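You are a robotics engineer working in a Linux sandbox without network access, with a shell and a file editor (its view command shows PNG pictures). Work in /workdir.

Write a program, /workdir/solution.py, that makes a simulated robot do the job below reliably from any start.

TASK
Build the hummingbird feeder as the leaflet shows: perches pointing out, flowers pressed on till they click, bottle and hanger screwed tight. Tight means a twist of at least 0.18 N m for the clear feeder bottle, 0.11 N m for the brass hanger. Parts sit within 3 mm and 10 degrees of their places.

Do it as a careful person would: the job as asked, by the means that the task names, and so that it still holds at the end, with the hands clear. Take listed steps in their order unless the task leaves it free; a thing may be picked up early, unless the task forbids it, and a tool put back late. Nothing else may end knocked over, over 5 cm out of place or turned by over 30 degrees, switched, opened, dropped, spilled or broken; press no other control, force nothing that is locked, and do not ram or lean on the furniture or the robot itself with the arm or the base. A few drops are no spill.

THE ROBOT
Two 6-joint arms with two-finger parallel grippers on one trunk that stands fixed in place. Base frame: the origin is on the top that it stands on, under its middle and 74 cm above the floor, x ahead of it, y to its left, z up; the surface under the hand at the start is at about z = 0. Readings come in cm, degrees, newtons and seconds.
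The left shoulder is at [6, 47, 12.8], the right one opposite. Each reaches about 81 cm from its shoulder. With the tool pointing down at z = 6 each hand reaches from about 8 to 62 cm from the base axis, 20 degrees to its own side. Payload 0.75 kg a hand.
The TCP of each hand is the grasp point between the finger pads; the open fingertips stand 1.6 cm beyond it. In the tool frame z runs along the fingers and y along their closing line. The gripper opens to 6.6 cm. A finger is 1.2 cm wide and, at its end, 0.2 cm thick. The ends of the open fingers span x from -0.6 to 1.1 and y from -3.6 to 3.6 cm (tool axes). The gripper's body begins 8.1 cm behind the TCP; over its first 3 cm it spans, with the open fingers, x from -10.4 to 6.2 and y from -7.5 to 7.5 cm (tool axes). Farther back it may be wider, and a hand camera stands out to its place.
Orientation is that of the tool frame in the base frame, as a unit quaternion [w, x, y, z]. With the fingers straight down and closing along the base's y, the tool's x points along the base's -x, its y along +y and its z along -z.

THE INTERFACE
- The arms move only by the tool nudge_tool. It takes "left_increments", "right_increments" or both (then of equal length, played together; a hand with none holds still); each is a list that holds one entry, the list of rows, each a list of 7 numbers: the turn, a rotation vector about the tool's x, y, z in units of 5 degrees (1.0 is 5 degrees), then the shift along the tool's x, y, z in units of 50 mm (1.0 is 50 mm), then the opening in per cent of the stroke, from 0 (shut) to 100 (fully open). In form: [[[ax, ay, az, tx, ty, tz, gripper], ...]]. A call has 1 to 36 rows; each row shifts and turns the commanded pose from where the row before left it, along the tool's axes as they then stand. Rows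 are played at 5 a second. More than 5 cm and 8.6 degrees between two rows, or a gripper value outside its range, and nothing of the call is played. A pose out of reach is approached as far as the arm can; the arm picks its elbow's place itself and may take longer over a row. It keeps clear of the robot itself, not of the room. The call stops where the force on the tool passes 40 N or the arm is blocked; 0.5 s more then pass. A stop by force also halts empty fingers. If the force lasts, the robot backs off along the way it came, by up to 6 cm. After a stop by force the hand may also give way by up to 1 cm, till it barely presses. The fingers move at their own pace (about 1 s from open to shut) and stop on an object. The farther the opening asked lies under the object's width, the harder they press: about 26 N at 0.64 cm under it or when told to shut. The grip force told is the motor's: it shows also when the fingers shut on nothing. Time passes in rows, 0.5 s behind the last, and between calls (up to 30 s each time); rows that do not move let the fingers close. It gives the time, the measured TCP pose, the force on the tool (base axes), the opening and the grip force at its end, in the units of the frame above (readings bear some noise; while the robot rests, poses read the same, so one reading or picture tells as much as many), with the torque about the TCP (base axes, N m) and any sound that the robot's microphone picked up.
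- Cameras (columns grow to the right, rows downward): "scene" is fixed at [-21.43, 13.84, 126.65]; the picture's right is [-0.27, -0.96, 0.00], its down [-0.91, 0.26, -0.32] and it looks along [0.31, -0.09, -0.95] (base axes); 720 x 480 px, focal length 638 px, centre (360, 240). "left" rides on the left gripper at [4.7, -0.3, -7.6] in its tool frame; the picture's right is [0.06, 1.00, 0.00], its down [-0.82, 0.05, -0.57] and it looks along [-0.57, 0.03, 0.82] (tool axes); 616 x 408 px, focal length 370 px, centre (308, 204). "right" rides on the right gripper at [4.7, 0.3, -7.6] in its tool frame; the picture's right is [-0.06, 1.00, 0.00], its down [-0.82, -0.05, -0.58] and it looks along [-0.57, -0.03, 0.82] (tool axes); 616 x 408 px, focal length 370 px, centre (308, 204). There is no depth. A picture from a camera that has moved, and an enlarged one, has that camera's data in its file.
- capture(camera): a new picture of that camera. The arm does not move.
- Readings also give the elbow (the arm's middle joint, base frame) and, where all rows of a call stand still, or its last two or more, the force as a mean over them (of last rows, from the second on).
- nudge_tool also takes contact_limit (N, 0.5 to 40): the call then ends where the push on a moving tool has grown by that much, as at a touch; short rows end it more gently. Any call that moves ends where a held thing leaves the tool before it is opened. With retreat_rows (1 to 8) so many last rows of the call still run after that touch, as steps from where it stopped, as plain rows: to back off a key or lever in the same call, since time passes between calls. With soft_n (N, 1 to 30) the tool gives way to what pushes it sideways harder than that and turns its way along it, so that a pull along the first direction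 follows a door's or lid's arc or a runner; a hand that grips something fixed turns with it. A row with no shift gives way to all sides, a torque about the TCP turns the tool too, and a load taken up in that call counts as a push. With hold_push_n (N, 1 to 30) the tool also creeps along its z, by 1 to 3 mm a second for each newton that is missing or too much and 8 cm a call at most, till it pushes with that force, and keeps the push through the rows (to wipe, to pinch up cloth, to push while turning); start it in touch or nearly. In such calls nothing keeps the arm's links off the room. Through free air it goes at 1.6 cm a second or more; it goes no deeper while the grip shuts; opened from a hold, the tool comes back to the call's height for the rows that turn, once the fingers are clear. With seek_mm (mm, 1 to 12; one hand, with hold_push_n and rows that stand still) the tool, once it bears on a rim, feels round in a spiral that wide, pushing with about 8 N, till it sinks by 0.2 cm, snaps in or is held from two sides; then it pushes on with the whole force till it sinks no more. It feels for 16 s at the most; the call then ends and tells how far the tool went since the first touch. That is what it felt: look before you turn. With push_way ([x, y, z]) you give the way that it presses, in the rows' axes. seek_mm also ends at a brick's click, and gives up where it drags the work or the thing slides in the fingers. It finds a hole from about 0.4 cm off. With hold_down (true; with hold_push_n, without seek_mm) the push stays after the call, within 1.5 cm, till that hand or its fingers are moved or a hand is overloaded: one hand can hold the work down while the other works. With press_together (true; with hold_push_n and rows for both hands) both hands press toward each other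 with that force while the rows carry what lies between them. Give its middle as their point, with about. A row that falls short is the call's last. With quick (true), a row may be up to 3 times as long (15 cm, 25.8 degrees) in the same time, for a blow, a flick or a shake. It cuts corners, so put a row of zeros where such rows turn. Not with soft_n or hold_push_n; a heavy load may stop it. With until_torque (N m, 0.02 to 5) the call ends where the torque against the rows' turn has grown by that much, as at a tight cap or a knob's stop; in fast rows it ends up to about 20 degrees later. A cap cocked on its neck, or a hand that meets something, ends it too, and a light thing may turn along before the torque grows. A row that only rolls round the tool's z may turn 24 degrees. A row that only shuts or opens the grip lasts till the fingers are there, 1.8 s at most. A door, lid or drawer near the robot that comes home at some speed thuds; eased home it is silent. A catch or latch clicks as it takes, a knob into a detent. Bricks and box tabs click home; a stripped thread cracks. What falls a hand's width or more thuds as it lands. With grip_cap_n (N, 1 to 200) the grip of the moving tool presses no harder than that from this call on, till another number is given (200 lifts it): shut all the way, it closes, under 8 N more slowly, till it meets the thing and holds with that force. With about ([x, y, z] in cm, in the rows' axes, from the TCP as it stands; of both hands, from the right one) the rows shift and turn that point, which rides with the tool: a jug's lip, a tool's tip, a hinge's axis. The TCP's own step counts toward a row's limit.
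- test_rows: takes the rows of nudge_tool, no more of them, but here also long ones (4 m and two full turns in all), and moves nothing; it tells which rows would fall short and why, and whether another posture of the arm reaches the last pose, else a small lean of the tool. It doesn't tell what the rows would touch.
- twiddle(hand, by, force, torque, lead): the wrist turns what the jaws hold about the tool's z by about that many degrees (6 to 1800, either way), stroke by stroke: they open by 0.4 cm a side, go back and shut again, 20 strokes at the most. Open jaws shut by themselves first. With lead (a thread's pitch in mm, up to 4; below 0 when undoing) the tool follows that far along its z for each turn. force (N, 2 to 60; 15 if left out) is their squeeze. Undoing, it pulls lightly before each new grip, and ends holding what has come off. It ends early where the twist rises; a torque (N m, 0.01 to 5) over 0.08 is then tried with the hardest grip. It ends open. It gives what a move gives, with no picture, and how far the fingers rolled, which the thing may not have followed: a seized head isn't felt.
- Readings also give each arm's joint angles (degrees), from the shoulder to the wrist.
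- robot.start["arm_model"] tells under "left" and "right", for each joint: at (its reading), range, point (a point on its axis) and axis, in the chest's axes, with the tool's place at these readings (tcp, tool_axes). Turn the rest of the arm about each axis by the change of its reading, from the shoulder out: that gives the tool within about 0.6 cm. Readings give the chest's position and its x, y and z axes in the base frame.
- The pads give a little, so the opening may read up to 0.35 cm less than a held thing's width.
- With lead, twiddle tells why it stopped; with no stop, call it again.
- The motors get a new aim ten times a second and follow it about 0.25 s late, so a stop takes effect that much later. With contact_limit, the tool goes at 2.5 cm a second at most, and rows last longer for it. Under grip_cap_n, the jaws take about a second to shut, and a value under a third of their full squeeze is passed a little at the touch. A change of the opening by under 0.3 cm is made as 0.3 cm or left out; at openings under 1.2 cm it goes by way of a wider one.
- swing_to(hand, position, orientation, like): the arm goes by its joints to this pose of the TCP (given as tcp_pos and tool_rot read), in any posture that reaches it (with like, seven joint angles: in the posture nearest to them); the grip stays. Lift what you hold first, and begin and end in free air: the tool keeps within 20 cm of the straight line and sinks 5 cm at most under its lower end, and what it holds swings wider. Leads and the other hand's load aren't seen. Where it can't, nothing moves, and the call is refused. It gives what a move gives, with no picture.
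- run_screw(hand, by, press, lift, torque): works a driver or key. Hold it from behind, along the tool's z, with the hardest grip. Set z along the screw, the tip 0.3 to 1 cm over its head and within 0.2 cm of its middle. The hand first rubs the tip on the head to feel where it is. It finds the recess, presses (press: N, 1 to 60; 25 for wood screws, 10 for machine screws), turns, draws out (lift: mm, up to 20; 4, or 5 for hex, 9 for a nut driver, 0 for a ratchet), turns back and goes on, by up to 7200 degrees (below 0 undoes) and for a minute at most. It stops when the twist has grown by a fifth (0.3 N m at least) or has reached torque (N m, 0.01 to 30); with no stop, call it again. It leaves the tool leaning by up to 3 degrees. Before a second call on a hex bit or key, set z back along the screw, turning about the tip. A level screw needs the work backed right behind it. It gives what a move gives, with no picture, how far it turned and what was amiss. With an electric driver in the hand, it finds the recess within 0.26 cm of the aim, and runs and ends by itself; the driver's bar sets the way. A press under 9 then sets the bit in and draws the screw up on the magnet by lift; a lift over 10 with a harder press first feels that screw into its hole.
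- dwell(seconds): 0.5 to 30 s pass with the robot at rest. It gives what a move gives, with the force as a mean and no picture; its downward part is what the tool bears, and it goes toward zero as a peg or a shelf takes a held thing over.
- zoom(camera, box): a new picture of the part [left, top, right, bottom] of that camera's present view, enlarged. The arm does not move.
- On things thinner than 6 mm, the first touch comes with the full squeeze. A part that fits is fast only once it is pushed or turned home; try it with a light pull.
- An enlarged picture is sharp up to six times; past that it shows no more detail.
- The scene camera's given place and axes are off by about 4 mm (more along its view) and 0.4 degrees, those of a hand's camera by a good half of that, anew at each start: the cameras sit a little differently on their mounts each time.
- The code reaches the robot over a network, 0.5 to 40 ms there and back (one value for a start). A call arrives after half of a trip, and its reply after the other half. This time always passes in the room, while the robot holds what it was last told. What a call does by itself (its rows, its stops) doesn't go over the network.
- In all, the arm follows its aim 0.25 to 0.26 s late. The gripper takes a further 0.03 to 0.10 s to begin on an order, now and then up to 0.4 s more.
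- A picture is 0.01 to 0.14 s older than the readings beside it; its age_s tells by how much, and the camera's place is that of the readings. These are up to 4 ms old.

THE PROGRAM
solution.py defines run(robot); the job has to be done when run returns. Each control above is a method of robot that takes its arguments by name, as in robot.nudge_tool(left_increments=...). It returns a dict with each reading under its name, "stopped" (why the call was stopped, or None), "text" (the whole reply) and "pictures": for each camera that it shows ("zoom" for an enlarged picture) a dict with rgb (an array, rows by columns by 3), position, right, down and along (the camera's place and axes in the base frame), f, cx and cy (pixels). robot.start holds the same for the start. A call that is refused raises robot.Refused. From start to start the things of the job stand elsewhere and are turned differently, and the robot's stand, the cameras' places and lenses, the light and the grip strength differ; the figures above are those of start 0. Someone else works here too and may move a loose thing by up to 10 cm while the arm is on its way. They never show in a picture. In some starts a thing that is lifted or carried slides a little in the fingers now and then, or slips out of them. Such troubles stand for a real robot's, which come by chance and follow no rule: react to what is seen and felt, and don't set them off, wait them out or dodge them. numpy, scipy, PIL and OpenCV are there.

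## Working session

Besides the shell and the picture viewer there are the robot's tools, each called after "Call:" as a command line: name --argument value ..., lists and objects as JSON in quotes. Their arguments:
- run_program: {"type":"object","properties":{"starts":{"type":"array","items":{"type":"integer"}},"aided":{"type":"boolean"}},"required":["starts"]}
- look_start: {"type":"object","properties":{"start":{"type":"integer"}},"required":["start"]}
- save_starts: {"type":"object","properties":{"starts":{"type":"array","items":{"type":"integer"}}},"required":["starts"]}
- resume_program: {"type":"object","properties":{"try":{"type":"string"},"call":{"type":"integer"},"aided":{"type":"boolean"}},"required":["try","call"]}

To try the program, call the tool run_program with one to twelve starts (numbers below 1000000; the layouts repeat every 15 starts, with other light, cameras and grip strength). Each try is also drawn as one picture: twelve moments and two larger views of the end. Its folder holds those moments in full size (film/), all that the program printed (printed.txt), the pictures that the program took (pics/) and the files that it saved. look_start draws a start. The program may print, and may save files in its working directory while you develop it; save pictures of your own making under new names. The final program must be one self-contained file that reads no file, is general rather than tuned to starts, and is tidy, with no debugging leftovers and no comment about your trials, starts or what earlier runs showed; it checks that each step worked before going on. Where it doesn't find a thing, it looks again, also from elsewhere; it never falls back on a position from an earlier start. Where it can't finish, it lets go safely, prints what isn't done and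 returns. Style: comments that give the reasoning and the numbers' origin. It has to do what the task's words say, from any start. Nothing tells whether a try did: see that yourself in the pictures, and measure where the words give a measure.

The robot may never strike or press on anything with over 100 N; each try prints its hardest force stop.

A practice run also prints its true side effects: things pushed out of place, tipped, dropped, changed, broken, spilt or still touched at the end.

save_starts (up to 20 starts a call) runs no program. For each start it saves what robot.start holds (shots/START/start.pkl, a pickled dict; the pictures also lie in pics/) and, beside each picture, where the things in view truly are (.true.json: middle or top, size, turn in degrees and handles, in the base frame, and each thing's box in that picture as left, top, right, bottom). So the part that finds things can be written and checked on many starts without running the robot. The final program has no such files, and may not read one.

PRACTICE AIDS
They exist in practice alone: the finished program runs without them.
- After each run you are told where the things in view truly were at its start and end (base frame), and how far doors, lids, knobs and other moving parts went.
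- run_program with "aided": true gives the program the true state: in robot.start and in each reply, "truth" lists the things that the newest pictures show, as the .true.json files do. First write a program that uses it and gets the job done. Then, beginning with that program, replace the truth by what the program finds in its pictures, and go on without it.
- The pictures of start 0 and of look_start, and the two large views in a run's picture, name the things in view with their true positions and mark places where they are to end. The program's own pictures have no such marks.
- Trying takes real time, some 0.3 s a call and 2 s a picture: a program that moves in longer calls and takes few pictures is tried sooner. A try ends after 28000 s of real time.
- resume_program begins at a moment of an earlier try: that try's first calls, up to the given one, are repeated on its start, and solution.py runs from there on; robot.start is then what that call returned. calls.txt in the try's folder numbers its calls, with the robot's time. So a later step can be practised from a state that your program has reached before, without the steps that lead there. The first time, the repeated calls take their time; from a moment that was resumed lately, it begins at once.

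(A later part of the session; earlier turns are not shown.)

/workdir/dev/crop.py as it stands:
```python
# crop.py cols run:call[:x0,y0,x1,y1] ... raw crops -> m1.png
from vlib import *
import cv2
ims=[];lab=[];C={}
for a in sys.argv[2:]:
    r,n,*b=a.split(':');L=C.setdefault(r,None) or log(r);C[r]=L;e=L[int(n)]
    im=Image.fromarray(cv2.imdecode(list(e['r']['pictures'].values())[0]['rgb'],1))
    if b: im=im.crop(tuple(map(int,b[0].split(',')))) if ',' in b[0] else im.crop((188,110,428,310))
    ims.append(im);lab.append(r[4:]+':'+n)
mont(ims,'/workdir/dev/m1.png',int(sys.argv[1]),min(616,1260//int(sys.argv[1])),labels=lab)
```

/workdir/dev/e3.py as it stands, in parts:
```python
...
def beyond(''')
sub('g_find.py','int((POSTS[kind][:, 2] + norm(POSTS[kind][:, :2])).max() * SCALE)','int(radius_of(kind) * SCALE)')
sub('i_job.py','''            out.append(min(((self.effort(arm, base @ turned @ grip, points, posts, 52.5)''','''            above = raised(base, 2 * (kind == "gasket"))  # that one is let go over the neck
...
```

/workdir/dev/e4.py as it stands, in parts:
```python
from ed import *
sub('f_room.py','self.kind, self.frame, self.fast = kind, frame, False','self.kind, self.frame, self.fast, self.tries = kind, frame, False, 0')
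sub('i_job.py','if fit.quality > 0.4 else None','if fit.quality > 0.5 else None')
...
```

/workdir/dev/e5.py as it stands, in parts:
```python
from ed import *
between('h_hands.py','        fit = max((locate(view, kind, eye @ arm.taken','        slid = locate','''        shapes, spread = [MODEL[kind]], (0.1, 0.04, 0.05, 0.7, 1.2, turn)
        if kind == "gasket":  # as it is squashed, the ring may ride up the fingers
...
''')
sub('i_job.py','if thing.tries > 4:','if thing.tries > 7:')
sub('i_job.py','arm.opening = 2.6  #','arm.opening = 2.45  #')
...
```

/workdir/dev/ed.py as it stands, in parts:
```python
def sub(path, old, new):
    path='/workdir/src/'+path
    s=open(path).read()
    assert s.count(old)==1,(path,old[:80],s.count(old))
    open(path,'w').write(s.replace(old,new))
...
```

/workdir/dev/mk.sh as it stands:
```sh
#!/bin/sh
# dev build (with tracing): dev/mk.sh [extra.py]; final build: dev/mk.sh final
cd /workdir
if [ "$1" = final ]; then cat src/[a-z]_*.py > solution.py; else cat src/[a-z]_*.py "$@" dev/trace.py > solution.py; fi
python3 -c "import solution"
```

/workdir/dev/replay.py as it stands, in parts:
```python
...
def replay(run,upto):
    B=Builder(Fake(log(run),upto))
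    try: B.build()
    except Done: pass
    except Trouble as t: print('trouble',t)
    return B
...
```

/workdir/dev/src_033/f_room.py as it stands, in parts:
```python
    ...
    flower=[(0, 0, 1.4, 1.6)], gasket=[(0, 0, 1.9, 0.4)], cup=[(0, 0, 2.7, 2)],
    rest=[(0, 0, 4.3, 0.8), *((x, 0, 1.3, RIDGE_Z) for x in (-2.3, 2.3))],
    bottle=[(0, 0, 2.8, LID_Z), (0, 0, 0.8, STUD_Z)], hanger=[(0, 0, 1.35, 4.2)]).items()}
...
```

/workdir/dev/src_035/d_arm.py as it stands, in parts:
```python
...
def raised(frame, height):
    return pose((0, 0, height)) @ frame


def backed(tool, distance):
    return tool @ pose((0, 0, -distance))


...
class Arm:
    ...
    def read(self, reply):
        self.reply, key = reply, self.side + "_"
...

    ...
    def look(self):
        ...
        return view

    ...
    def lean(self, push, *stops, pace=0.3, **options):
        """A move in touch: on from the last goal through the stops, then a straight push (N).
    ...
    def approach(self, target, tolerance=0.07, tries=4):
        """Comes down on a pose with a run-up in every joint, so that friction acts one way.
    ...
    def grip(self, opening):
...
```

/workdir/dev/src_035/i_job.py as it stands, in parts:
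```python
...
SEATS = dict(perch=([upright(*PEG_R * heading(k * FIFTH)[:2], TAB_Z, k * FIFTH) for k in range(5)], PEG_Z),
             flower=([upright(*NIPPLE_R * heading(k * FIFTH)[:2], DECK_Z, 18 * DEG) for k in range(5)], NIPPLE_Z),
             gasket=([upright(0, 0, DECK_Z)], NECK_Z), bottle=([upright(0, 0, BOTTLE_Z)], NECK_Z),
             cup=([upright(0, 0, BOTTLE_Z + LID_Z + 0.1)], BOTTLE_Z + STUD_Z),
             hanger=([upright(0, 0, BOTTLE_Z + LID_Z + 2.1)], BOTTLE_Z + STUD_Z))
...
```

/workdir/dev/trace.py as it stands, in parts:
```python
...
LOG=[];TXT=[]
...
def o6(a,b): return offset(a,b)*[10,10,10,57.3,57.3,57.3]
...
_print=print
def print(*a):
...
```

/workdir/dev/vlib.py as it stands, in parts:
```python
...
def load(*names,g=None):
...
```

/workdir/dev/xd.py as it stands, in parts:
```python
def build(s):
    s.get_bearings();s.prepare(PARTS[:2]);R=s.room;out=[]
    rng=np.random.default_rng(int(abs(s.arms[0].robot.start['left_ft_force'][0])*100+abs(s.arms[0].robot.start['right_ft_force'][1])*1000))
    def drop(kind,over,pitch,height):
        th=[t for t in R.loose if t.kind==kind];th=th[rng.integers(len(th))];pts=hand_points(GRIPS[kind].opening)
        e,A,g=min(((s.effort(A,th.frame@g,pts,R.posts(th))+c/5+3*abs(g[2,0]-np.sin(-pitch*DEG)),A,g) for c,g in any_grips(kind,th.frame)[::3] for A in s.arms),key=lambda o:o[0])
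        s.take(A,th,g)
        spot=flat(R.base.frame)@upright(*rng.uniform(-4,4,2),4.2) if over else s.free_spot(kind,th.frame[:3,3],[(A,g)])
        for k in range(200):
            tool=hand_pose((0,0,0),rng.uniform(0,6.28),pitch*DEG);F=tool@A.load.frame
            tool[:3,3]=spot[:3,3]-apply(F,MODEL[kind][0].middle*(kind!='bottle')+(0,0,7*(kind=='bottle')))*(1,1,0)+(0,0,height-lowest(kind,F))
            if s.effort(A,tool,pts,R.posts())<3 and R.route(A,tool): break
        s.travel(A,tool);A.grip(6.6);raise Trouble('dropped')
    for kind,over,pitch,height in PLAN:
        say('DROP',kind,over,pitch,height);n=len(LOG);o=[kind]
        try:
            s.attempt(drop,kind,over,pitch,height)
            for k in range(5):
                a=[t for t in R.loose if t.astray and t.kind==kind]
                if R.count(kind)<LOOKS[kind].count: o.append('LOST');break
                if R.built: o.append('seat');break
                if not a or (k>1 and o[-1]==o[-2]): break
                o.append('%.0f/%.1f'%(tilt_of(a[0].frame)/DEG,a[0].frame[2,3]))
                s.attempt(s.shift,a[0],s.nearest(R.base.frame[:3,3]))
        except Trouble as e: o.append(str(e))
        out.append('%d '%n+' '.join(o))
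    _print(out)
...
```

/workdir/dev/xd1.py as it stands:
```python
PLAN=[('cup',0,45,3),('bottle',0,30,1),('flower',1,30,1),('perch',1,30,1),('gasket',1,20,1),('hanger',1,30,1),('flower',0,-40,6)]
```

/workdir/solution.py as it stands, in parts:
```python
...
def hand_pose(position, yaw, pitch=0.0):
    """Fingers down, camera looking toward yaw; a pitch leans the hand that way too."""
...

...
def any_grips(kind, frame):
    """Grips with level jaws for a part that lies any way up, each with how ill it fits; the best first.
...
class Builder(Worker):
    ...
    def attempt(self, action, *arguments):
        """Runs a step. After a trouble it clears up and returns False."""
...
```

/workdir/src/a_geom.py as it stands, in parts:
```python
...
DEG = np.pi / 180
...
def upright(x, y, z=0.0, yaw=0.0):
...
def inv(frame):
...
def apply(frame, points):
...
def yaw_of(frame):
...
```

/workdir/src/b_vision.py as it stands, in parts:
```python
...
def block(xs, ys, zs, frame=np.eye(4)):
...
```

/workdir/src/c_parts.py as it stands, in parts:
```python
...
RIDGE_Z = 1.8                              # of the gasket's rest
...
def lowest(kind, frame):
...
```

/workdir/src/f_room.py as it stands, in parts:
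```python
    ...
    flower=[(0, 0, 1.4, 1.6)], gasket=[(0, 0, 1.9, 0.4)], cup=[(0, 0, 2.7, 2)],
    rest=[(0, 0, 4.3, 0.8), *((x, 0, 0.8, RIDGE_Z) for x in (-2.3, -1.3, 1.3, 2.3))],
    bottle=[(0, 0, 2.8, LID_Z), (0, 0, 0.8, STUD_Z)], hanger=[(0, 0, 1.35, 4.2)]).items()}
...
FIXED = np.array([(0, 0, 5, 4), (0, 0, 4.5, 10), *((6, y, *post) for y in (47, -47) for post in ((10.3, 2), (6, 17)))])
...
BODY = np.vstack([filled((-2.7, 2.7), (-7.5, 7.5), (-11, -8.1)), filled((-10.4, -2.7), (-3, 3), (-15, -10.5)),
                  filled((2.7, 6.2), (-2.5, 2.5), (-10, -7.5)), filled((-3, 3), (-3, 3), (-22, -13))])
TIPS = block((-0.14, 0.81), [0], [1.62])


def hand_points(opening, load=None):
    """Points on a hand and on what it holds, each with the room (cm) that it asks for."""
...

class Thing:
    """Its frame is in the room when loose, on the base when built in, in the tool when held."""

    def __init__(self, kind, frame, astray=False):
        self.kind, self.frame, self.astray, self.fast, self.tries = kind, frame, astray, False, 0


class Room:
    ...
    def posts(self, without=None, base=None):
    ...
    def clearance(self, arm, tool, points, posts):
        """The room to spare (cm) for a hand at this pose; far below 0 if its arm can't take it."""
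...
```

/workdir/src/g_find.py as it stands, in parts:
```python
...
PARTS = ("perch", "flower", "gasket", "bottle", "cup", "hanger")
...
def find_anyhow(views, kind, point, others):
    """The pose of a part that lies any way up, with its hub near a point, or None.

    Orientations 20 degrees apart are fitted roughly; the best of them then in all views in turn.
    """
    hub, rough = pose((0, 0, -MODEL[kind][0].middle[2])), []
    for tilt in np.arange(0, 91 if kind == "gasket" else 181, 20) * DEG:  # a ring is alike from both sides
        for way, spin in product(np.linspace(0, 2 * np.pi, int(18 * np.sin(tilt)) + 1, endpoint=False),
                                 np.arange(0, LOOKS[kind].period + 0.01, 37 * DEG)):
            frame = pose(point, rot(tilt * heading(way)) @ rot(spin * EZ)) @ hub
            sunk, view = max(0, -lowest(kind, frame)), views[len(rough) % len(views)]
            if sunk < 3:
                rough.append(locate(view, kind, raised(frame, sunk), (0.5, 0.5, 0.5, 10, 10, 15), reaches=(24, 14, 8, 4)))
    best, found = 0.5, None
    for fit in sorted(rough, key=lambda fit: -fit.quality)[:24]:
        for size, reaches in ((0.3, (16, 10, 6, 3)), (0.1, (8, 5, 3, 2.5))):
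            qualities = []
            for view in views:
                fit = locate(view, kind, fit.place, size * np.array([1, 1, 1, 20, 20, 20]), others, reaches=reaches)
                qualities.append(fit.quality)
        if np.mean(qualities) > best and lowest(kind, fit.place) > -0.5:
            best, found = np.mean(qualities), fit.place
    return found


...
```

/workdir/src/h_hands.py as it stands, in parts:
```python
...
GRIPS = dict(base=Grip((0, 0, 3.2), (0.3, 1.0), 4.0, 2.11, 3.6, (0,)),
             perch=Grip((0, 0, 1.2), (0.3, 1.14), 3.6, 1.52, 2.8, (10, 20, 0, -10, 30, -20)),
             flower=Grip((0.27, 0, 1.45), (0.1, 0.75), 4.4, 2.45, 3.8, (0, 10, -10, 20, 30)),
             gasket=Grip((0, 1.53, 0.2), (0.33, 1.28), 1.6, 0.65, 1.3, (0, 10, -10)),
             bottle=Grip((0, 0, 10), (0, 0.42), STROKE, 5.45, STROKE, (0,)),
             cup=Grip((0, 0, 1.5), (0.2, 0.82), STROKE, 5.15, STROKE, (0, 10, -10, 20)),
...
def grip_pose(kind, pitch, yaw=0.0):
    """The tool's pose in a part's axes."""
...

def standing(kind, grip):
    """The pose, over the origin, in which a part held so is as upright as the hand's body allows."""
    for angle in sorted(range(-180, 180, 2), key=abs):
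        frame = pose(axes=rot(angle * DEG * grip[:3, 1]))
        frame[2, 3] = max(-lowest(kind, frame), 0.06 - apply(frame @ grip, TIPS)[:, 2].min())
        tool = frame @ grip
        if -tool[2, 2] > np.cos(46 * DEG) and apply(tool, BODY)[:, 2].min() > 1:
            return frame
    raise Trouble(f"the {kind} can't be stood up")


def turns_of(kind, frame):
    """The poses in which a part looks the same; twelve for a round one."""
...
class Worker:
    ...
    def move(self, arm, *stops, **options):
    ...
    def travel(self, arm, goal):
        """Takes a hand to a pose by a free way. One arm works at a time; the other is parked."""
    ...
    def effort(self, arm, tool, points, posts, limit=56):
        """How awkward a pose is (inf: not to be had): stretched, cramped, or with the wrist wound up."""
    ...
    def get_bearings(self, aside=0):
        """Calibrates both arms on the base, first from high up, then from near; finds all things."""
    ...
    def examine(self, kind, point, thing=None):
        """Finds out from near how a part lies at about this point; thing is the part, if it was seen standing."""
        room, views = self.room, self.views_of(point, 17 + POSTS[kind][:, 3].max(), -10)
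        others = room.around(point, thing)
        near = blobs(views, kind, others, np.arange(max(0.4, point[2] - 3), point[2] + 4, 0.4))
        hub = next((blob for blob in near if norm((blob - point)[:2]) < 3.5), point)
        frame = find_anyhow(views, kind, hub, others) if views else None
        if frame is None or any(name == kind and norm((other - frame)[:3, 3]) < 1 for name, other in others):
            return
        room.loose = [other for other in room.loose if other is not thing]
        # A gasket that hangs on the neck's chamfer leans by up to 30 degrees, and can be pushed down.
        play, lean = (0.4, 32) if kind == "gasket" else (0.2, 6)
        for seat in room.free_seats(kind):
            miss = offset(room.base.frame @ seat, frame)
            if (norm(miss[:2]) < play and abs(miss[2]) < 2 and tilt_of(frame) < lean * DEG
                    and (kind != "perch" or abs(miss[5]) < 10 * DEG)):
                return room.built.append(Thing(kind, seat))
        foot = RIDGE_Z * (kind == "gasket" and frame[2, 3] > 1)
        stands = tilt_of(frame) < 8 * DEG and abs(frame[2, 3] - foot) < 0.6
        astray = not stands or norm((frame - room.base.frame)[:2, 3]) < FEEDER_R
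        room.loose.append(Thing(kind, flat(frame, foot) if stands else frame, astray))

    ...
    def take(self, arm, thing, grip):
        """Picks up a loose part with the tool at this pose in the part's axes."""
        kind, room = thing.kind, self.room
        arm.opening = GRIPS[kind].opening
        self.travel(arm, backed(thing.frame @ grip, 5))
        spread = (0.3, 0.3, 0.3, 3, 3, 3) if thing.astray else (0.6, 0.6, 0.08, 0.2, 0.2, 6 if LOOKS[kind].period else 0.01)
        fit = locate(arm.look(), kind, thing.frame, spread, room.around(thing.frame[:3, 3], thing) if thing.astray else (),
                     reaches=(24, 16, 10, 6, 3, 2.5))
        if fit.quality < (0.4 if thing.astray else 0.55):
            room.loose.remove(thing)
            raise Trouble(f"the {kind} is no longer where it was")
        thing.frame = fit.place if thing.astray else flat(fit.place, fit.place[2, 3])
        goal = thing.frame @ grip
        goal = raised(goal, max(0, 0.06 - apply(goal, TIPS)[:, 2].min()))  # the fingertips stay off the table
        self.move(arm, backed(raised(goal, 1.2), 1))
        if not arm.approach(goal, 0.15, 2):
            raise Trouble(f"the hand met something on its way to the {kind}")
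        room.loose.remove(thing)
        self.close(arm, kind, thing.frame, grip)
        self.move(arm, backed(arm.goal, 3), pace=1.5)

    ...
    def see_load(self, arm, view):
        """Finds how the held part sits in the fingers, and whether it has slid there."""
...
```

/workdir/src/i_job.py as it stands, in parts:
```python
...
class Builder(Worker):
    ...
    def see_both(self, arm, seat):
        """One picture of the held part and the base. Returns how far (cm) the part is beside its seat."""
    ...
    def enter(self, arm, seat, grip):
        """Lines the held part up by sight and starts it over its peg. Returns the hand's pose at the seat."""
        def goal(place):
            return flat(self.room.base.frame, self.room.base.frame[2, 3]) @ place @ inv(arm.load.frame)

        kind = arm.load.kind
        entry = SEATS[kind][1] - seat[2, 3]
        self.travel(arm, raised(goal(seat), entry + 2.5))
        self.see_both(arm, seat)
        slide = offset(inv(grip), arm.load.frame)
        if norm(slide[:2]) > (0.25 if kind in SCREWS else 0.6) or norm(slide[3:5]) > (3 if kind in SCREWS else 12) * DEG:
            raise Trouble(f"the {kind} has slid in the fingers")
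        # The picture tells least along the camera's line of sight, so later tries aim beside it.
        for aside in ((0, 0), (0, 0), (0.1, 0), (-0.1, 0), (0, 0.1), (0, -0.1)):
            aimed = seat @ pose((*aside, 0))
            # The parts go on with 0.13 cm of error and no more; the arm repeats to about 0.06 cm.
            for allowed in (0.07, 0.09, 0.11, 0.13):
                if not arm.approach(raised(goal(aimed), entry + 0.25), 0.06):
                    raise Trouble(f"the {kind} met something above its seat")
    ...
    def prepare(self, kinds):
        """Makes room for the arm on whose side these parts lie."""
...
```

```bash
cd /workdir; awk '$1>=58' runs/037_start13/trace.txt | grep -vE "travel|approach|fit base|lean [0-9]|find |RECOVER|dropped|grip [1-9]" | cut -c1-150 | uniq | head -110
```

```text
60       fit cup q0.03 [-4.9  3.1 -0.1 -0.  -0.   0. ]
60 PRINT Trouble: the cup is no longer where it was.
66 SEARCH cup [ 10.33 -26.34   6.  ]
79    blobs [10.  23.5  0.4] [11.8 16.8  2.4] [13.5  9.8  4.8] [26.  22.5  0.4] [25.2 15.8  2. ]
79    anyhow cup 3 [ 18.75 -19.98   1.  ] -> [ 18.81 -20.01  -0.38] tilt 1 4s
79       fit cup q0.98 [-0.4 -0.1 -0.7 -0.8  0.1 -0. ]
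79       fit cup q0.99 [-0.6  0.5 -0.1 -1.  -0.8 -0. ]
79       fit cup q0.99 [ 0. -0.  0.  0. -0.  0.]
79     truth [('rd cup', [18.9, -19.7, 1.0], 0)]
79    blobs
79 DROP bottle 0 30 1
79  TAKE bottle right [18.2  -8.05] pitch -30 lean -30
81       fit bottle q0.88 [-0.2 -1.4 -1.4  0.1  0.1  0. ]
84     grip 0 w 5.44 29.6
93 SEARCH bottle [18.84 -7.26  8.18]
100    blobs [ 15.8 -16.    1. ] [19.8 -5.5  3.5]
106    blobs [16.8  8.   0.4] [17.   1.   4.8] [23.   4.8  0.4] [22.5 12.   0.4] [9.8 7.8 0.4]
106    anyhow bottle 3 [ 15.75 -16.     1.  ] -> [ 16.45 -16.29   2.41] tilt 89 5s
106       fit bottle q0.84 [-0.1  0.3  0.  -1.   0.8 -0. ]
106       fit bottle q0.59 [-0.1  0.2 -0.1 -1.2 -0.2  0. ]
106       fit bottle q0.68 [ 0.1 -0.2 -0.1 -0.2 -0.1 -0. ]
106     truth [('bottle', [18.5, -9.6, 2.8], 90)]
106 SHIFT bottle
106  TAKE bottle left [ 16.45 -16.29] pitch 51 lean -38
109       fit bottle q0.91 [-3.9 -1.5 -3.  -0.5  0.8 -0.3]
113     grip 0 w 5.44 30.0
115       fit bottle q0.81 [-2.   0.2  0.2  0.1  1.2  0. ]
115       fit bottle q0.83 [-2.4  0.7  0.2  0.4  1.4  0. ]
115      load vs taken [-2.   0.2  0.2  0.1  1.2  0. ]
122       fit bottle q0.95 [-0.1  1.  -0.4 -0.   0.   1.2]
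122 DROP flower 1 30 1
122  TAKE flower left [2.24 9.93] pitch -38 lean -38
124       fit flower q0.70 [-0.1  0.2 -0.3  0.  -0.  -0.9]
127     grip 0 w 2.38 30.0
135 SEARCH flower [19.86  9.52  6.87]
142    blobs [20.   5.2  3.2]
150    blobs [ 6.8 21.2  0.4] [ 7.  27.2  0.4] [ 9.  18.2  2.8] [ 2.5 34.8  0.4] [ 9.  24.2  2.4]
150    anyhow flower 3 [20.    5.25  3.6 ] -> [20.55  5.69  3.17] tilt 75 9s
150       fit flower q0.99 [-0.1  0.1 -0.  -0.1  0.   0.1]
150       fit flower q0.79 [ 0.   0.3 -0.3 -0.1 -0.1  0. ]
150       fit flower q0.66 [ 0.  -0.   0.   0.1  0.   0. ]
150     truth [('flower', [19.9, 5.5, 3.3], 75)]
150 SHIFT flower
150  TAKE flower left [20.55  5.69] pitch 59 lean -15
152       fit flower q0.95 [ 0.1 -0.2 -0.2 -1.1  1.   0.6]
155     grip 0 w 2.34 30.3
157       fit flower q0.65 [ 1.2  0.2 -0.5 -0.1  0.2  0.2]
157       fit flower q0.66 [ 1.8  0.3  0.1 -0.8 -1.5  0.5]
157      load vs taken [ 1.2  0.2 -0.5 -0.1  0.2  0.2]
164       fit flower q0.95 [3.1 0.8 0.2 0.  0.  3.3]
164 DROP perch 1 30 1
164  TAKE perch left [26.37 35.25] pitch -15 lean -15
166       fit perch q0.97 [-0.2  0.9 -0.1 -0.   0.  -0.5]
169     grip 0 w 1.51 29.6
178 SEARCH perch [14.15  5.7   8.45]
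186    blobs [14.   4.2  3.5] [-7.2 -1.5  1. ] [-1.   0.8  1. ] [-14.   -3.5   1. ] [-18.   -4.2   1. ]
193    blobs [18.2 33.   0.5] [26.8 17.8  0.9] [17.8 30.2  1.7] [18.2 38.2  0.5] [25.  15.5  2.9]
193    anyhow perch 3 [14.    4.25  3.5 ] -> [14.57  4.59  2.99] tilt 89 25s
193       fit perch q0.85 [-0.1  0.1  0.1  0.2 -0.1  0.3]
193       fit perch q0.85 [ 0.1  0.2 -0.4  0.1  0.4  0.3]
193       fit perch q0.85 [-0. -0.  0. -0.  0. -0.]
193     truth [(' perch', [14.0, 4.3, 4.4], 90)]
193 SHIFT perch
193  TAKE perch left [14.57  4.59] pitch 74 lean -15
195       fit perch q0.80 [ 0.2  0.2 -0.5  0.1  0.5  1.3]
198     grip 0 w 1.48 30.7
200       fit perch q0.26 [ 2.8 -0.2 -0.3 -0.2  0.5 -4.1]
200       fit perch q0.52 [ 2.9 -1.2 -3.1 -2.8 -3.1 -4.3]
200      load vs taken [0. 0. 0. 0. 0. 0.]
207       fit perch q0.90 [-0.7 -3.   0.8  0.  -0.  -0.7]
207 DROP gasket 1 20 1
210       fit gasket q0.77 [ 0.9 -0.2 -0.1  0.  -0.   0. ]
213     grip 0 w 0.0 23.6
213 PRINT Trouble: the fingers missed the gasket.
219 SEARCH gasket [ 8.91 -6.82  3.2 ]
226       fit rest q1.00 [-0.7 -7.6 -0.5  0.   0.   9.2]
232    blobs [-11.  -55.    0.4] [ -6.  -55.    0.4] [ -1.  -55.    0.4] [ -8.8 -50.8   0.4] [ -3.8 -50.8   0.4]
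232    anyhow gasket 3 [ 8.2  -7.47  2.8 ] -> [ 8.22 -7.93  1.78] tilt 33 8s
232       fit gasket q0.86 [ 0.4 -0.3 -0.5 -0.3  0.1 -0. ]
232       fit gasket q0.85 [ 0.  -0.1 -0.3 -0.4 -0.2  0. ]
232       fit gasket q0.78 [ 0.  -0.   0.1  0.1  0.   0. ]
232     truth [('gasket', [8.2, -7.6, 2.0], 33), ('t rest', [8.1, -8.1, 0.9], 0)]
232    blobs [  5.8 -41.    1. ] [-18.5   8.8   1. ] [  7.5 -36.5   3.5] [  2.8 -37.2   3.5] [-3.2  2.   2. ]
232 SHIFT gasket
232  TAKE gasket right [ 8.22 -7.93] pitch -44 lean -15
234       fit gasket q0.84 [ 0.1 -0.  -1.  -0.2 -0.1  0. ]
237     grip 0 w 0.79 30.2
239       fit gasket q0.26 [-0.2 -0.2 -1.2  0.3 -0.   0. ]
239       fit gasket q0.74 [-0.1 -0.7  0.7  8.   1.  -0. ]
239      load vs taken [0. 0. 0. 0. 0. 0.]
246       fit gasket q0.85 [-0.4  0.9 -1.  -0.  -0.   1.3]
246 DROP hanger 1 30 1
246  TAKE hanger right [ -2.07 -24.54] pitch -15 lean -15
248       fit hanger q0.78 [-0.5 -5.3 -0.5  0.  -0.   1.1]
251     grip 0 w 2.3 30.2
259 SEARCH hanger [18.14  8.39  7.29]
264    blobs [19.8  7.   3.5]
270    blobs [-24.5  13.    6.1] [-21.   12.2   6.9] [22.5 24.   0.5] [-24.    9.8   6.1] [-19.2   9.5   7.3]
270    anyhow hanger 3 [19.75  7.25  4.1 ] -> [19.    8.18  3.88] tilt 112 16s
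270       fit hanger q0.45 [ 0.4  0.3  0.1 -0.3  0.5 -0. ]
270       fit hanger q0.64 [ 0.  -0.   0.1  0.  -0.1  0.1]
270       fit hanger q0.59 [ 0.  -0.  -0.   0.1 -0.1 -0. ]
270     truth [('hanger', [19.9, 6.7, 3.1], 112)]
270 SHIFT hanger
270 PRINT Trouble: there is no room to put the hanger down.
275 SHIFT hanger
275 PRINT Trouble: there is no room to put the hanger down.
280 DROP flower 0 -40 6
282       fit flower q0.91 [ 1.7 -0.3  0.  -0.  -0.  -3.9]
285     grip 0 w 2.45 30.5
```

View /workdir/runs/037_start13/film.png

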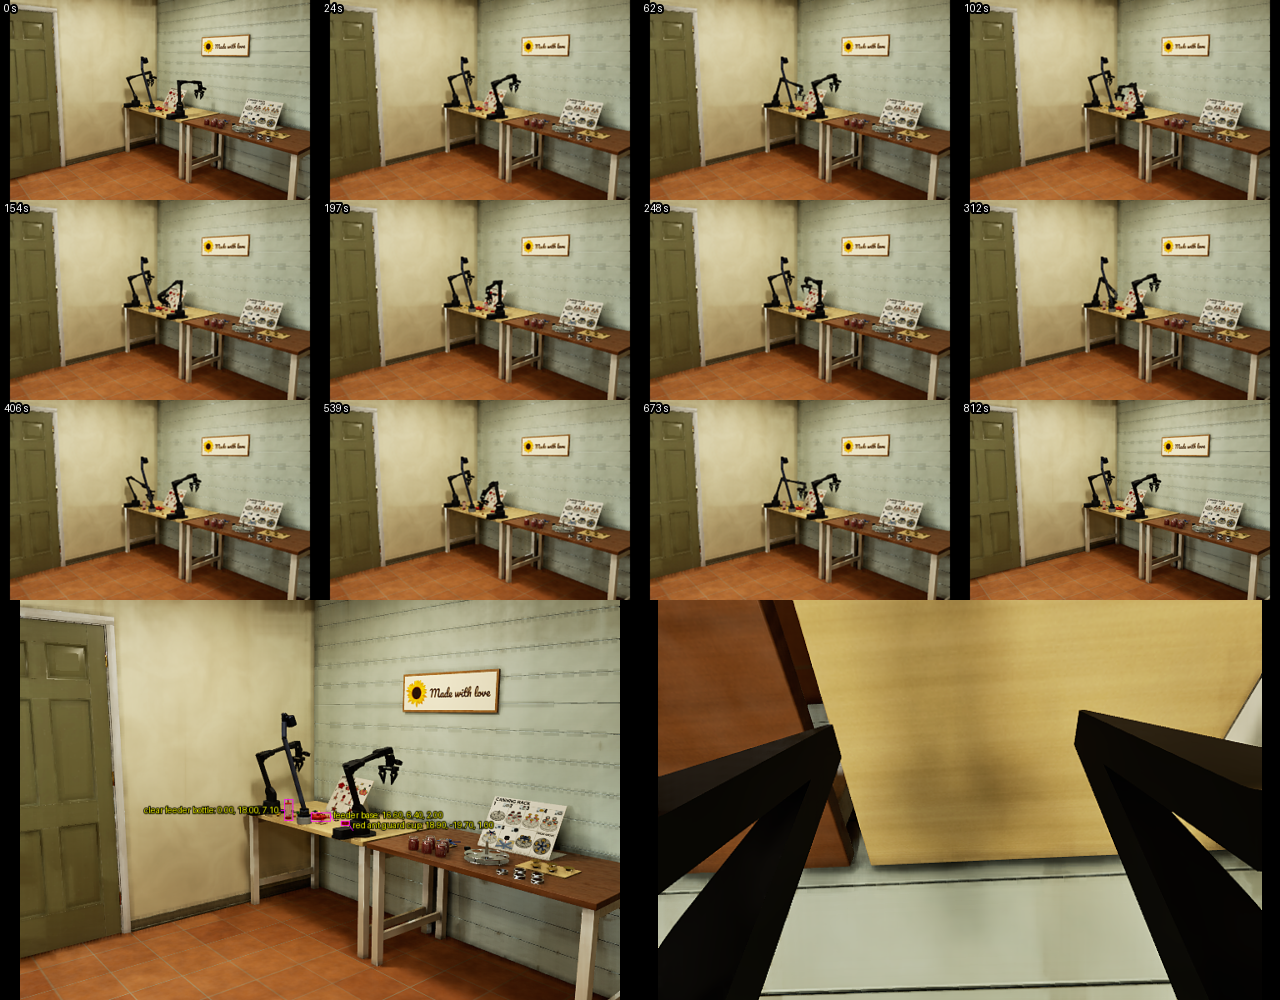

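```bash
cd /workdir; awk '$1>=207 && $1<=214' runs/037_start13/trace.txt | cut -c1-150; cd dev; cat > t9.py <<'E'
from replay import *
exec(open('xd.py').read());exec(open('xd1.py').read());say=lambda *a:0;LOG=[];_print=print
fs=Worker.free_spot
def free_spot(s,kind,near,uses,*a,**k):
    try: return fs(s,kind,near,uses,*a,**k)
    except Trouble:
        pts=hand_points(GRIPS[kind].opening)
        for A,g in uses:
            print(A.side,g.round(2),'body',apply(g,BODY)[:,2].min())
            print([[round(s.room.clearance(A,upright(22,20*A.sign,0,y*45*DEG)@t,pts,FIXED),1) for y in range(8)] for t in (g,backed(g,5))])
        raise Done
Worker.free_spot=free_spot
replay('037_start13',275)
E
time python3 t9.py 2>&1 | tail -20
```

```text
207       fit perch q0.90 [-0.7 -3.   0.8  0.  -0.  -0.7]
207 DROP gasket 1 20 1
207  TAKE gasket right [ 8.01 -8.31] pitch 15 lean 15
208    travel left p[29.8 47.  30. ] e[-1.8 -0.2 -0.1] F[ 1.8  0.2 -5. ] w2.81 yaw 0
209    travel right p[10.4 -7.   8.1] e[ 4.6 -1.5  1. ] F[-0.4 -8.7 -0.3] w1.58 yaw -1
210       fit gasket q0.77 [ 0.9 -0.2 -0.1  0.  -0.   0. ]
212     approach x1 p[ 8.8 -6.8  3.3] e[ 0.5 -0.1  2.1] F[-0.8 -2.8  5.8] w1.58
213     grip 0 w 0.0 23.6
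213 PRINT Trouble: the fingers missed the gasket.
213 RECOVER
Trouble: the cup is no longer where it was.
Trouble: dropped.
Trouble: dropped.
Trouble: dropped.
Trouble: the fingers missed the gasket.
Trouble: dropped.
right [[-0.21  0.67  0.71 -0.27]
 [ 0.96  0.26  0.03 -0.5 ]
 [-0.16  0.7  -0.7   2.33]
 [ 0.    0.    0.    1.  ]] body 2.3269061386359526
[[np.float64(-0.1), np.float64(-0.1), np.float64(-0.1), np.float64(-0.8), np.float64(-2.1), np.float64(-0.1), np.float64(-0.1), np.float64(-0.1)], [np.float64(3.4), np.float64(2.8), np.float64(3.4), np.float64(0.3), np.float64(-2.9), np.float64(0.8), np.float64(3.4), np.float64(3.4)]]
left [[-1.    0.    0.    0.  ]
 [ 0.    1.    0.    0.  ]
 [ 0.    0.   -1.    2.07]
 [ 0.    0.    0.    1.  ]] body 9.57
[[np.float64(0.9), np.float64(0.9), np.float64(0.9), np.float64(0.9), np.float64(0.9), np.float64(0.9), np.float64(0.9), np.float64(0.9)], [np.float64(5.9), np.float64(5.9), np.float64(5.9), np.float64(5.9), np.float64(5.9), np.float64(5.9), np.float64(5.9), np.float64(5.9)]]
real	2m26.211s
user	2m27.014s
sys	0m1.176s
```

```bash
cd /workdir/dev; python3 - <<'E'
from ed import *
sub('f_room.py','''TIPS = block((-0.14, 0.81), [0], [1.62])
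''','')
sub('f_room.py','''

class Thing:''','''

def sinking(kind, tool):
    """By how much a hand at a part has to rise for its fingertips to stay off the table."""
    return 0.06 - apply(tool, hand_points(GRIPS[kind].opening)[:, :3])[:, 2].min()


class Thing:''')
s=open('../src/f_room.py').read();i=s.index('def sinking');j=s.index('class Thing:');f=s[i:j];open('../src/f_room.py','w').write(s[:i]+s[j:])
sub('h_hands.py','def standing(',f+'def standing(')
sub('h_hands.py','0.06 - apply(frame @ grip, TIPS)[:, 2].min())','sinking(kind, frame @ grip))')
sub('h_hands.py','goal = raised(goal, max(0, 0.06 - apply(goal, TIPS)[:, 2].min()))  # the fingertips stay off the table','goal = raised(goal, max(0, sinking(kind, goal)))')
sub('g_find.py','lowest(kind, fit.place) > -0.5','lowest(kind, fit.place) > -0.8')
sub('h_hands.py','abs(frame[2, 3] - foot) < 0.6','abs(frame[2, 3] - foot) < 0.8')
sub('h_hands.py','if not arm.approach(goal, 0.15, 2):','if not arm.approach(goal, 0.08 if kind == "gasket" else 0.15, 3):')
E
cat > xr.py <<'E'

def build(s):
    s.get_bearings();s.prepare(PARTS[2:]);R=s.room;out=[]
    def z(A):
        T={t['name']:t for t in A.robot.capture(camera=A.side)['truth']}
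        g=T.get('black gasket');return g and '%.1f/%d'%(g['centre'][2],g['tilt'])
    th=[t for t in R.loose if t.kind=='gasket'][0];home=th.frame.copy()
    for pitch in (0,0,10,-10,0,15,15,0):
        g=grip_pose('gasket',pitch);pts=hand_points(1.6)
        o=sorted(((s.effort(A,F@g,pts,R.posts(th)),A,F) for A in s.arms for F in turns_of('gasket',upright(*th.frame[:3,3],yaw_of(R.rest.frame)))),key=lambda o:o[0])
        n=sum(x[0]<99 for x in o);e,A,F=o[len(out)%max(n,1)];th.frame=F
        try:
            s.take(A,th,g);w=A.width;s.see_load(A,A.look());d=o6(inv(g),A.load.frame)
            out.append('p%d n%d %s w%.2f %s'%(pitch,n,A.side[0],w,d[:5].round(0)))
            goal=upright(*R.rest.frame[:2,3],RIDGE_Z,yaw_of(F))@inv(A.load.frame);s.move(A,raised(goal,1.5));A.approach(raised(goal,.1),.1,3);A.grip(1.6);A.load=None;s.move(A,backed(A.goal,5),pace=1);out[-1]+=' '+str(z(A))
            th.frame=upright(*R.rest.frame[:2,3],RIDGE_Z);R.loose.append(th)
        except Trouble as e: out.append(str(e));break
    _print(out)
Builder.build=build
E
cd ..; dev/mk.sh dev/xr.py
```

```text
(no output)
```

Call:
run_program --starts '[13,43]' --aided true

```text
start 13: the program ran to its end; ended at 262 s after 162 calls; force stops 0; side effects: none; picture: runs/038_start13/film.png
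truly, at the start (base frame, cm): feeder base middle [14.4, 5.9, 2.0], turned -89.0 degrees; green perch middle [27.1, 17.0, 0.8], turned -89.0 degrees; green perch middle [26.8, 34.3, 0.8], turned -72.0 degrees; clear feeder bottle middle [18.3, -7.9, 7.1], turned -91.0 degrees
truly, at the end (base frame, cm): feeder base middle [20.2, 1.8, 2.0], turned -90.0 degrees; black gasket middle [8.2, -8.1, 2.0], turned -103.0 degrees; clear feeder bottle middle [16.0, -13.8, 7.1], turned -47.0 degrees
['p0 n0 l w0.72 [ 1.  1.  1. -0.  0.] 2.0/0', 'p0 n0 l w0.72 [ 1.  0. -1. -0.  0.] 2.0/0', 'p10 n0 l w0.72 [ 0.  0. -0. -0.  0.] 2.0/0', 'p-10 n0 l w0.72 [ 0.  1.  1. -2.  1.] 2.0/0', 'p0 n0 l w0.72 [ 0.  0.  1. -2.  1.] 2.0/0', 'p15 n0 l w0.76 [ 2.  1.  2. -0.  0.] 2.0/0', 'the fingers missed the gasket']
162 Not built in: 5 x perch, 5 x flower, 1 x gasket, 1 x bottle, 1 x cup, 1 x hanger.

start 43: the program ran to its end; ended at 280 s after 179 calls; force stops 0; side effects: none; picture: runs/038_start43/film.png
truly, at the start (base frame, cm): feeder base middle [14.4, 5.9, 2.0], turned -89.0 degrees; green perch middle [16.9, 20.7, 0.8], turned -99.0 degrees; green perch middle [17.4, 29.2, 0.8], turned -107.0 degrees; green perch middle [18.1, 35.8, 0.8], turned -83.0 degrees; green perch middle [27.1, 17.0, 0.8], turned -89.0 degrees; green perch middle [26.8, 34.3, 0.8], turned -72.0 degrees; black gasket middle [8.1, -8.1, 2.0], turned -81.0 degrees; red ant guard cup middle [13.9, -26.6, 1.0], turned -78.0 degrees; yellow flower middle [2.3, 10.1, 0.8], turned -122.0 degrees; yellow flower middle [-0.2, 25.5, 0.8], turned -104.0 degrees; yellow flower middle [3.4, 33.6, 0.8], turned -108.0 degrees; yellow flower middle [7.3, 20.6, 0.8], turned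 -104.0 degrees; yellow flower middle [7.6, 26.5, 0.8], turned -82.0 degrees; clear feeder bottle middle [18.3, -7.9, 7.1], turned -91.0 degrees; brass hanger middle [-1.9, -24.4, 2.1], turned -129.0 degrees
truly, at the end (base frame, cm): feeder base middle [20.5, 1.8, 2.0], turned -89.0 degrees; green perch middle [16.9, 20.7, 0.8], turned -99.0 degrees; green perch middle [17.4, 29.2, 0.8], turned -107.0 degrees; green perch middle [18.1, 35.8, 0.8], turned -83.0 degrees; green perch middle [27.1, 17.0, 0.8], turned -89.0 degrees; green perch middle [26.8, 34.3, 0.8], turned -72.0 degrees; black gasket middle [7.9, -8.0, 2.0], turned -77.0 degrees; red ant guard cup middle [13.9, -26.6, 1.0], turned -78.0 degrees; yellow flower middle [2.3, 10.1, 0.8], turned -122.0 degrees; yellow flower middle [-0.2, 25.5, 0.8], turned -104.0 degrees; yellow flower middle [3.4, 33.6, 0.8], turned -108.0 degrees; yellow flower middle [7.3, 20.6, 0.8], turned -104.0 degrees; yellow flower middle [7.6, 26.5, 0.8], turned -82.0 degrees; clear feeder bottle middle [16.1, -13.9, 7.1], turned -47.0 degrees; brass hanger middle [-1.9, -24.4, 2.1], turned -129.0 degrees
['p0 n0 l w0.70 [ 0. -0. -1. -0. -0.] 2.0/0', 'p0 n0 l w0.70 [ 0. -0.  2. -2.  4.] 2.0/0', 'p10 n0 l w0.74 [ 1. -0.  1.  0.  0.] 2.0/0', 'p-10 n0 l w0.72 [ 0. -0.  2. -2.  1.] 2.0/0', 'p0 n0 l w0.72 [ 0. -0.  2. -1.  5.] 2.0/0', 'p15 n0 l w0.76 [ 0.  0.  0. -0.  0.] 2.0/0', 'p15 n0 l w0.74 [ 0.  0. -0. -0. -0.] 2.0/0', 'p0 n0 l w0.81 [ 2.  0.  4. -0.  0.] 2.0/0']
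179 Not built in: 5 x perch, 5 x flower, 1 x gasket, 1 x bottle, 1 x cup, 1 x hanger.
```

```bash
cd /workdir; for r in 038_start13 038_start43; do grep -A9 "TAKE gasket" runs/$r/trace.txt | grep -E "TAKE|approach|fit gasket|grip 0" | awk '/TAKE/{printf "\n%s p%s ",$1,$(NF-2);n=0;next} {n++; if(n<=2){$1="";printf "%s |",$0}}' | sed 's/fit gasket//;s/approach//' | cut -c1-150; done; python3 dev/crop.py 4 038_start13:$(grep -A4 "TAKE gasket" runs/038_start13/trace.txt | grep "fit gasket" | tail -1 | cut -d' ' -f1) 2>&1 | tail -1
```

```text
71 p0   q0.79 [ 0.3 0.2 0.2 0. -0. -0. ] |  x3 p[ 8.1 -6.6 3.2] e[-0.2 1.5 -0.9] F[ 1.2 -1.5 3.8] w1.58 |
85 p0   q0.80 [-0.1 -3.6 0.2 0. -0. -0. ] |  x3 p[ 8.3 -7.1 3.5] e[0.4 0.5 1.5] F[ 0.6 -0.9 6. ] w1.62 |
99 p10   q0.83 [-0.3 -0.1 0.3 0. -0. 0. ] |  x2 p[ 8.4 -6.7 3.3] e[0.2 0.4 0.5] F[0.8 0.9 3.3] w1.62 |
112 p-10   q0.63 [ 0.4 -0.3 0.1 0. 0. 0. ] |  x2 p[ 8. -6.9 3.3] e[ 0. -0.3 -0.2] F[ 0. -1.3 2.6] w1.62 |
125 p0   q0.84 [-1.4 -0. 0. 0. 0. 0. ] |  x1 p[ 8. -6.8 3.2] e[-0.1 0.3 -0.7] F[ 0.4 -1.5 3.6] w1.62 |
137 p15   q0.82 [-0.7 0.1 0.4 0. -0. -0. ] |  x3 p[ 8.3 -6.7 3. ] e[-0.9 0.8 -1.5] F[-1. 6.5 1.8] w1.62 |
151 p15   q0.80 [ 0.5 0.2 0.4 0. -0. -0. ] |  x3 p[ 8.3 -7.2 4.4] e[-2.4 -4.9 11.6] F[-1.9 6.9 10.7] w1.55 |

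71 p0   q0.89 [ 0.7 -1.7 0.2 0. -0. 0. ] |  x2 p[ 8.3 -6.8 3.4] e[ 0. -0.2 1.3] F[ 1.3 -3. 6.1] w1.58 |
84 p0   q0.84 [ 0.6 0.8 0. 0. -0. 0. ] |  x3 p[ 8.1 -6.5 3.2] e[-1. 0.6 -1.3] F[0.8 3.2 3.7] w1.60 |
98 p10   q0.84 [ 0.3 -1.5 0.4 0. -0. 0. ] |  x2 p[ 8.5 -6.8 3.2] e[ 0.2 0.5 -0.4] F[ 1. -0.7 3.1] w1.60 |
111 p-10   q0.74 [ 1. 0.7 0.2 0. -0. -0. ] |  x1 p[ 8. -6.6 3.2] e[-0.4 0.3 -0.9] F[0.2 0.8 3.2] w1.64 |
123 p0   q0.84 [-1.4 0.5 0. 0. -0. 0. ] |  x3 p[ 8.1 -6.5 3.1] e[ 0.3 1.8 -2.1] F[ 0.2 14.1 -0.9] w1.62 |
137 p15   q0.87 [-1. 0.3 0.5 0. -0. 0. ] |  x1 p[ 8.4 -6.6 3.2] e[ 0.3 0.1 -0.1] F[-0.6 6. 1.4] w1.62 |
149 p15   q0.87 [ 0.6 0.4 0.3 0. -0. 0. ] |  x1 p[ 8.5 -6.6 3.2] e[-0.1 -0.3 0.6] F[ 0.4 -1.1 4.1] w1.57 |
163 p0   q0.81 [-6.2 -2. 0.9 -0. -0. 0. ] |  x3 p[ 7.6 -6.9 2.9] e[-0. 0.5 -4.2] F[ 0.4 -1.8 6.9] w1.60 |
```

```bash
cd /workdir/dev; python3 - <<'E'
from ed import *
sub('f_room.py','for x in (-2.3, -1.3, 1.3, 2.3))],','for x in (-2.3, 2.3))],')
sub('h_hands.py','''        self.move(arm, backed(raised(goal, 1.2), 1))
        if not arm.approach(goal, 0.08 if kind == "gasket" else 0.15, 3):
''','''        self.move(arm, backed(raised(goal, 1.8), 0.6))
        # The gasket is only 0.4 cm high: a light push makes sure that the fingers are down beside it.
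        if not (arm.approach(raised(goal, 0.7), 0.1, 2) and arm.lean(3 * (kind == "gasket"), goal, pace=0.4)):
''')
sub('i_job.py','''        entry = SEATS[kind][1] - seat[2, 3]
        self.travel(arm, raised(goal(seat), entry + 2.5))
        self.see_both(arm, seat)
''','''        entry = SEATS[kind][1] - seat[2, 3]
        self.travel(arm, raised(goal(seat), entry + 2.5))
        self.see_both(arm, seat)
        entry += max(-0.2 * (kind == "gasket"), sinking(kind, inv(arm.load.frame)) - 0.2)  # fingertips above the neck
''')
E
sed -i 's/for pitch in (0,0,10,-10,0,15,15,0):/for pitch in (0,0,0,10,-10,0,0,10):/' xr.py
cd ..; dev/mk.sh dev/xr.py
```

```text
(no output)
```

Call:
run_program --starts '[13,28]' --aided true

```text
start 13: the program ran to its end; ended at 239 s after 143 calls; force stops 0; side effects: none; picture: runs/039_start13/film.png
truly, at the start (base frame, cm): feeder base middle [14.4, 5.9, 2.0], turned -89.0 degrees; green perch middle [27.1, 17.0, 0.8], turned -89.0 degrees; green perch middle [26.8, 34.3, 0.8], turned -72.0 degrees; clear feeder bottle middle [18.3, -7.9, 7.1], turned -91.0 degrees
truly, at the end (base frame, cm): feeder base middle [20.1, 1.8, 2.0], turned -89.0 degrees; black gasket middle [7.5, -8.7, 2.0], turned -83.0 degrees; clear feeder bottle middle [16.0, -13.9, 7.1], turned -46.0 degrees
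['p0 n0 l w0.76 [ 1.  1.  1. -1.  3.] 2.0/0', 'p0 n0 l w0.72 [ 0.  0. -1. -0.  0.] 2.0/0', 'p0 n0 l w0.72 [ 0.  1.  4. -2.  2.] 2.0/0', 'p10 n0 l w0.72 [ 1.  2.  2. -0. -1.] 2.0/0', 'the gasket is not seen in the fingers']
143 Not built in: 5 x perch, 5 x flower, 1 x gasket, 1 x bottle, 1 x cup, 1 x hanger.

start 28: the program ran to its end; ended at 221 s after 121 calls; force stops 0; side effects: none; picture: runs/039_start28/film.png
truly, at the start (base frame, cm): feeder base middle [14.4, 5.9, 2.0], turned -89.0 degrees; green perch middle [27.1, 17.0, 0.8], turned -89.0 degrees; green perch middle [26.8, 34.3, 0.8], turned -72.0 degrees; red ant guard cup middle [13.9, -26.6, 1.0], turned -78.0 degrees; clear feeder bottle middle [18.3, -7.9, 7.1], turned -91.0 degrees; brass hanger middle [-1.9, -24.4, 2.1], turned -129.0 degrees; leaflet middle [45.4, 3.5, 13.3], turned -100.0 degrees
truly, at the end (base frame, cm): feeder base middle [20.5, 0.9, 2.0], turned -89.0 degrees; black gasket middle [8.0, -8.2, 1.9], turned -85.0 degrees; red ant guard cup middle [13.9, -26.6, 1.0], turned -78.0 degrees; clear feeder bottle middle [18.1, -15.8, 7.1], turned -46.0 degrees; brass hanger middle [-1.9, -24.4, 2.1], turned -129.0 degrees
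['p0 n0 l w0.71 [ 0.  0.  3. -2.  4.] 2.0/0', 'p0 n1 r w0.71 [ 0.  0. -0. -0. -0.] 2.0/0', 'p0 n1 r w0.71 [ 0.  0. -0. -0. -0.] 1.9/29', 'the gasket is no longer where it was']
121 Not built in: 5 x perch, 5 x flower, 1 x gasket, 1 x bottle, 1 x cup, 1 x hanger.
```

```bash
cd /workdir/dev; grep -h -B1 -A12 "TAKE gasket" ../runs/039_start13/trace.txt | tail -14 | cut -c1-130; cat > t10.py <<'E'
from replay import *
import json
for k in range(15):
    st=pickle.load(open(f'../shots/{k}/start.pkl','rb'))
    T=[t for f in glob.glob(f'../shots/{k}/pics/*.true.json') for t in (lambda d:d if isinstance(d,list) else d['things'])(json.load(open(f)))]
    g=[t for t in T if t['name']=='black gasket']
    if not g: print(k,'?');continue
    g=g[0];R_=type('R',(),dict(start=st));B=Builder(R_);R=B.room
    R.base=Thing('base',upright(100,0));R.rest=Thing('rest',upright(*g['centre'][:2],0,(g['yaw']+90)*DEG));F=upright(*g['centre'][:2],1.8,(g['yaw']+90)*DEG)
    pts=hand_points(1.6)
    print(k,g['centre'][:2],[(p,[sum(B.effort(A,X@grip_pose('gasket',p),pts,R.posts())<99 for X in turns_of('gasket',F)) for A in B.arms]) for p in (0,10,-10,20)])
E
python3 t10.py 2>&1 | sed 's/np.int64//g' | tail -16
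```

```text
128     grip 1.6 w 1.62 0.1
130  TAKE gasket left [ 8.06 -8.29] pitch -10 lean -10
131    travel left p[ 6.9 -6.9  8.3] e[-1.9 -0.3  0.4] F[ 0.7 15.6 -2.2] w1.62 yaw 9
132       fit gasket q0.66 [-0.1 -3.4  0.1  0.   0.  -0. ]
134     approach x1 p[ 8.  -7.1  4.1] e[-0.2 -0.1  0.9] F[ 0.9 -1.7  4.5] w1.62
135     lean 3 p[ 7.8 -7.   3.2] e[-1.4  0.9 -1.7] F[0.27 5.4  4.96] w1.58
136     grip 0 w 0.5 30.3
138       fit gasket q0.05 [-0.1 -0.  -0.   0.  -0.   0. ]
138       fit gasket q0.05 [-0.6  0.1 -0.1  0.  -0.7  0. ]
139    !! stopped in row 14 (left hand): the force on the tool changed by as much as was asked; the commanded pose now lies on the
141     grip 1.3 w 1.3 0.1
143    travel left p[29.8 47.3 29.3] e[-1.8  2.8 -6.7] F[-5.4 -1.1 -5.9] w1.30 yaw 0
143 PRINT Not built in: 5 x perch, 5 x flower, 1 x gasket, 1 x bottle, 1 x cup, 1 x hanger.
143 END cpu 31
0 [4.1, -14.1] [(0, [0, (6)]), (10, [0, (6)]), (-10, [0, (5)]), (20, [0, (6)])]
1 [-0.2, -15.4] [(0, [0, (6)]), (10, [0, (6)]), (-10, [0, (6)]), (20, [0, (6)])]
2 [4.0, -11.8] [(0, [0, (4)]), (10, [0, (3)]), (-10, [0, (3)]), (20, [0, (3)])]
3 [3.3, -18.2] [(0, [0, (6)]), (10, [0, (6)]), (-10, [0, (6)]), (20, [0, (6)])]
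4 [2.8, -11.0] [(0, [0, (4)]), (10, [0, (2)]), (-10, [0, (2)]), (20, [0, (3)])]
5 [3.1, -17.2] [(0, [0, (6)]), (10, [0, (6)]), (-10, [0, (6)]), (20, [0, (6)])]
6 [3.8, -15.9] [(0, [0, (6)]), (10, [0, (6)]), (-10, [0, (6)]), (20, [(1), (6)])]
7 [2.0, -16.6] [(0, [0, (6)]), (10, [0, (6)]), (-10, [0, (6)]), (20, [0, (6)])]
8 [25.7, 15.6] [(0, [(6), 0]), (10, [(6), 0]), (-10, [(6), 0]), (20, [(6), 0])]
9 [6.8, -16.3] [(0, [0, (6)]), (10, [0, (6)]), (-10, [0, (6)]), (20, [(1), (6)])]
10 [9.1, -9.8] [(0, [(1), (5)]), (10, [(1), (5)]), (-10, [(1), (4)]), (20, [(1), (4)])]
11 [6.6, -19.6] [(0, [0, (6)]), (10, [0, (6)]), (-10, [0, (6)]), (20, [0, (6)])]
12 ?
13 ?
14 [5.4, -18.5] [(0, [0, (6)]), (10, [0, (6)]), (-10, [0, (6)]), (20, [0, (6)])]
```

```bash
cd /workdir/dev; python3 - <<'E'
s=open('xd.py').read()
s=s.replace("""th=th[rng.integers(len(th))];pts""","""th=([t for t in th if t.astray] or [th[rng.integers(len(th))]])[0];pts""")
s=s.replace("""        s.take(A,th,g)
""","""        if th.astray: e,A,g,pitch=min(((s.effort(A,th.frame@g,pts,R.posts(th))/5+9*abs(g[2,1])+5*(hand_pose((0,0,0),0,p*DEG)@inv(g))[2,2],A,g,p) for c,g in any_grips(kind,th.frame) if abs(g[2,1])<.1 for A in s.arms for p in (38,-38)),key=lambda o:o[0])
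        s.take(A,th,g)
""")
s=s.replace("if over else s.free_spot(kind,th.frame[:3,3],[(A,g)])","if over==1 else s.free_spot(kind,th.frame[:3,3],[(A,grip_pose(kind,0))])")
s=s.replace("""            for k in range(5):""","""            if over==2: s.attempt(drop,kind,0,pitch,.3)
            for k in range(5):""")
s=s.replace("+c/5+3*abs(g[2,0]-np.sin(-pitch*DEG))","+c/9+9*abs(g[2,0]-np.sin(-pitch*DEG))*(kind!='gasket')")
open('xd.py','w').write(s)
E
cat > xd1.py <<'E'
PLAN=[('cup',2,38,1),('flower',2,38,1),('gasket',1,10,1),('hanger',1,30,1),('perch',2,38,1),('gasket',1,20,1),('bottle',1,10,.5)]
E
cd ..; dev/mk.sh dev/xd.py dev/xd1.py; echo 'print=_q' >> solution.py
```

```text
(no output)
```

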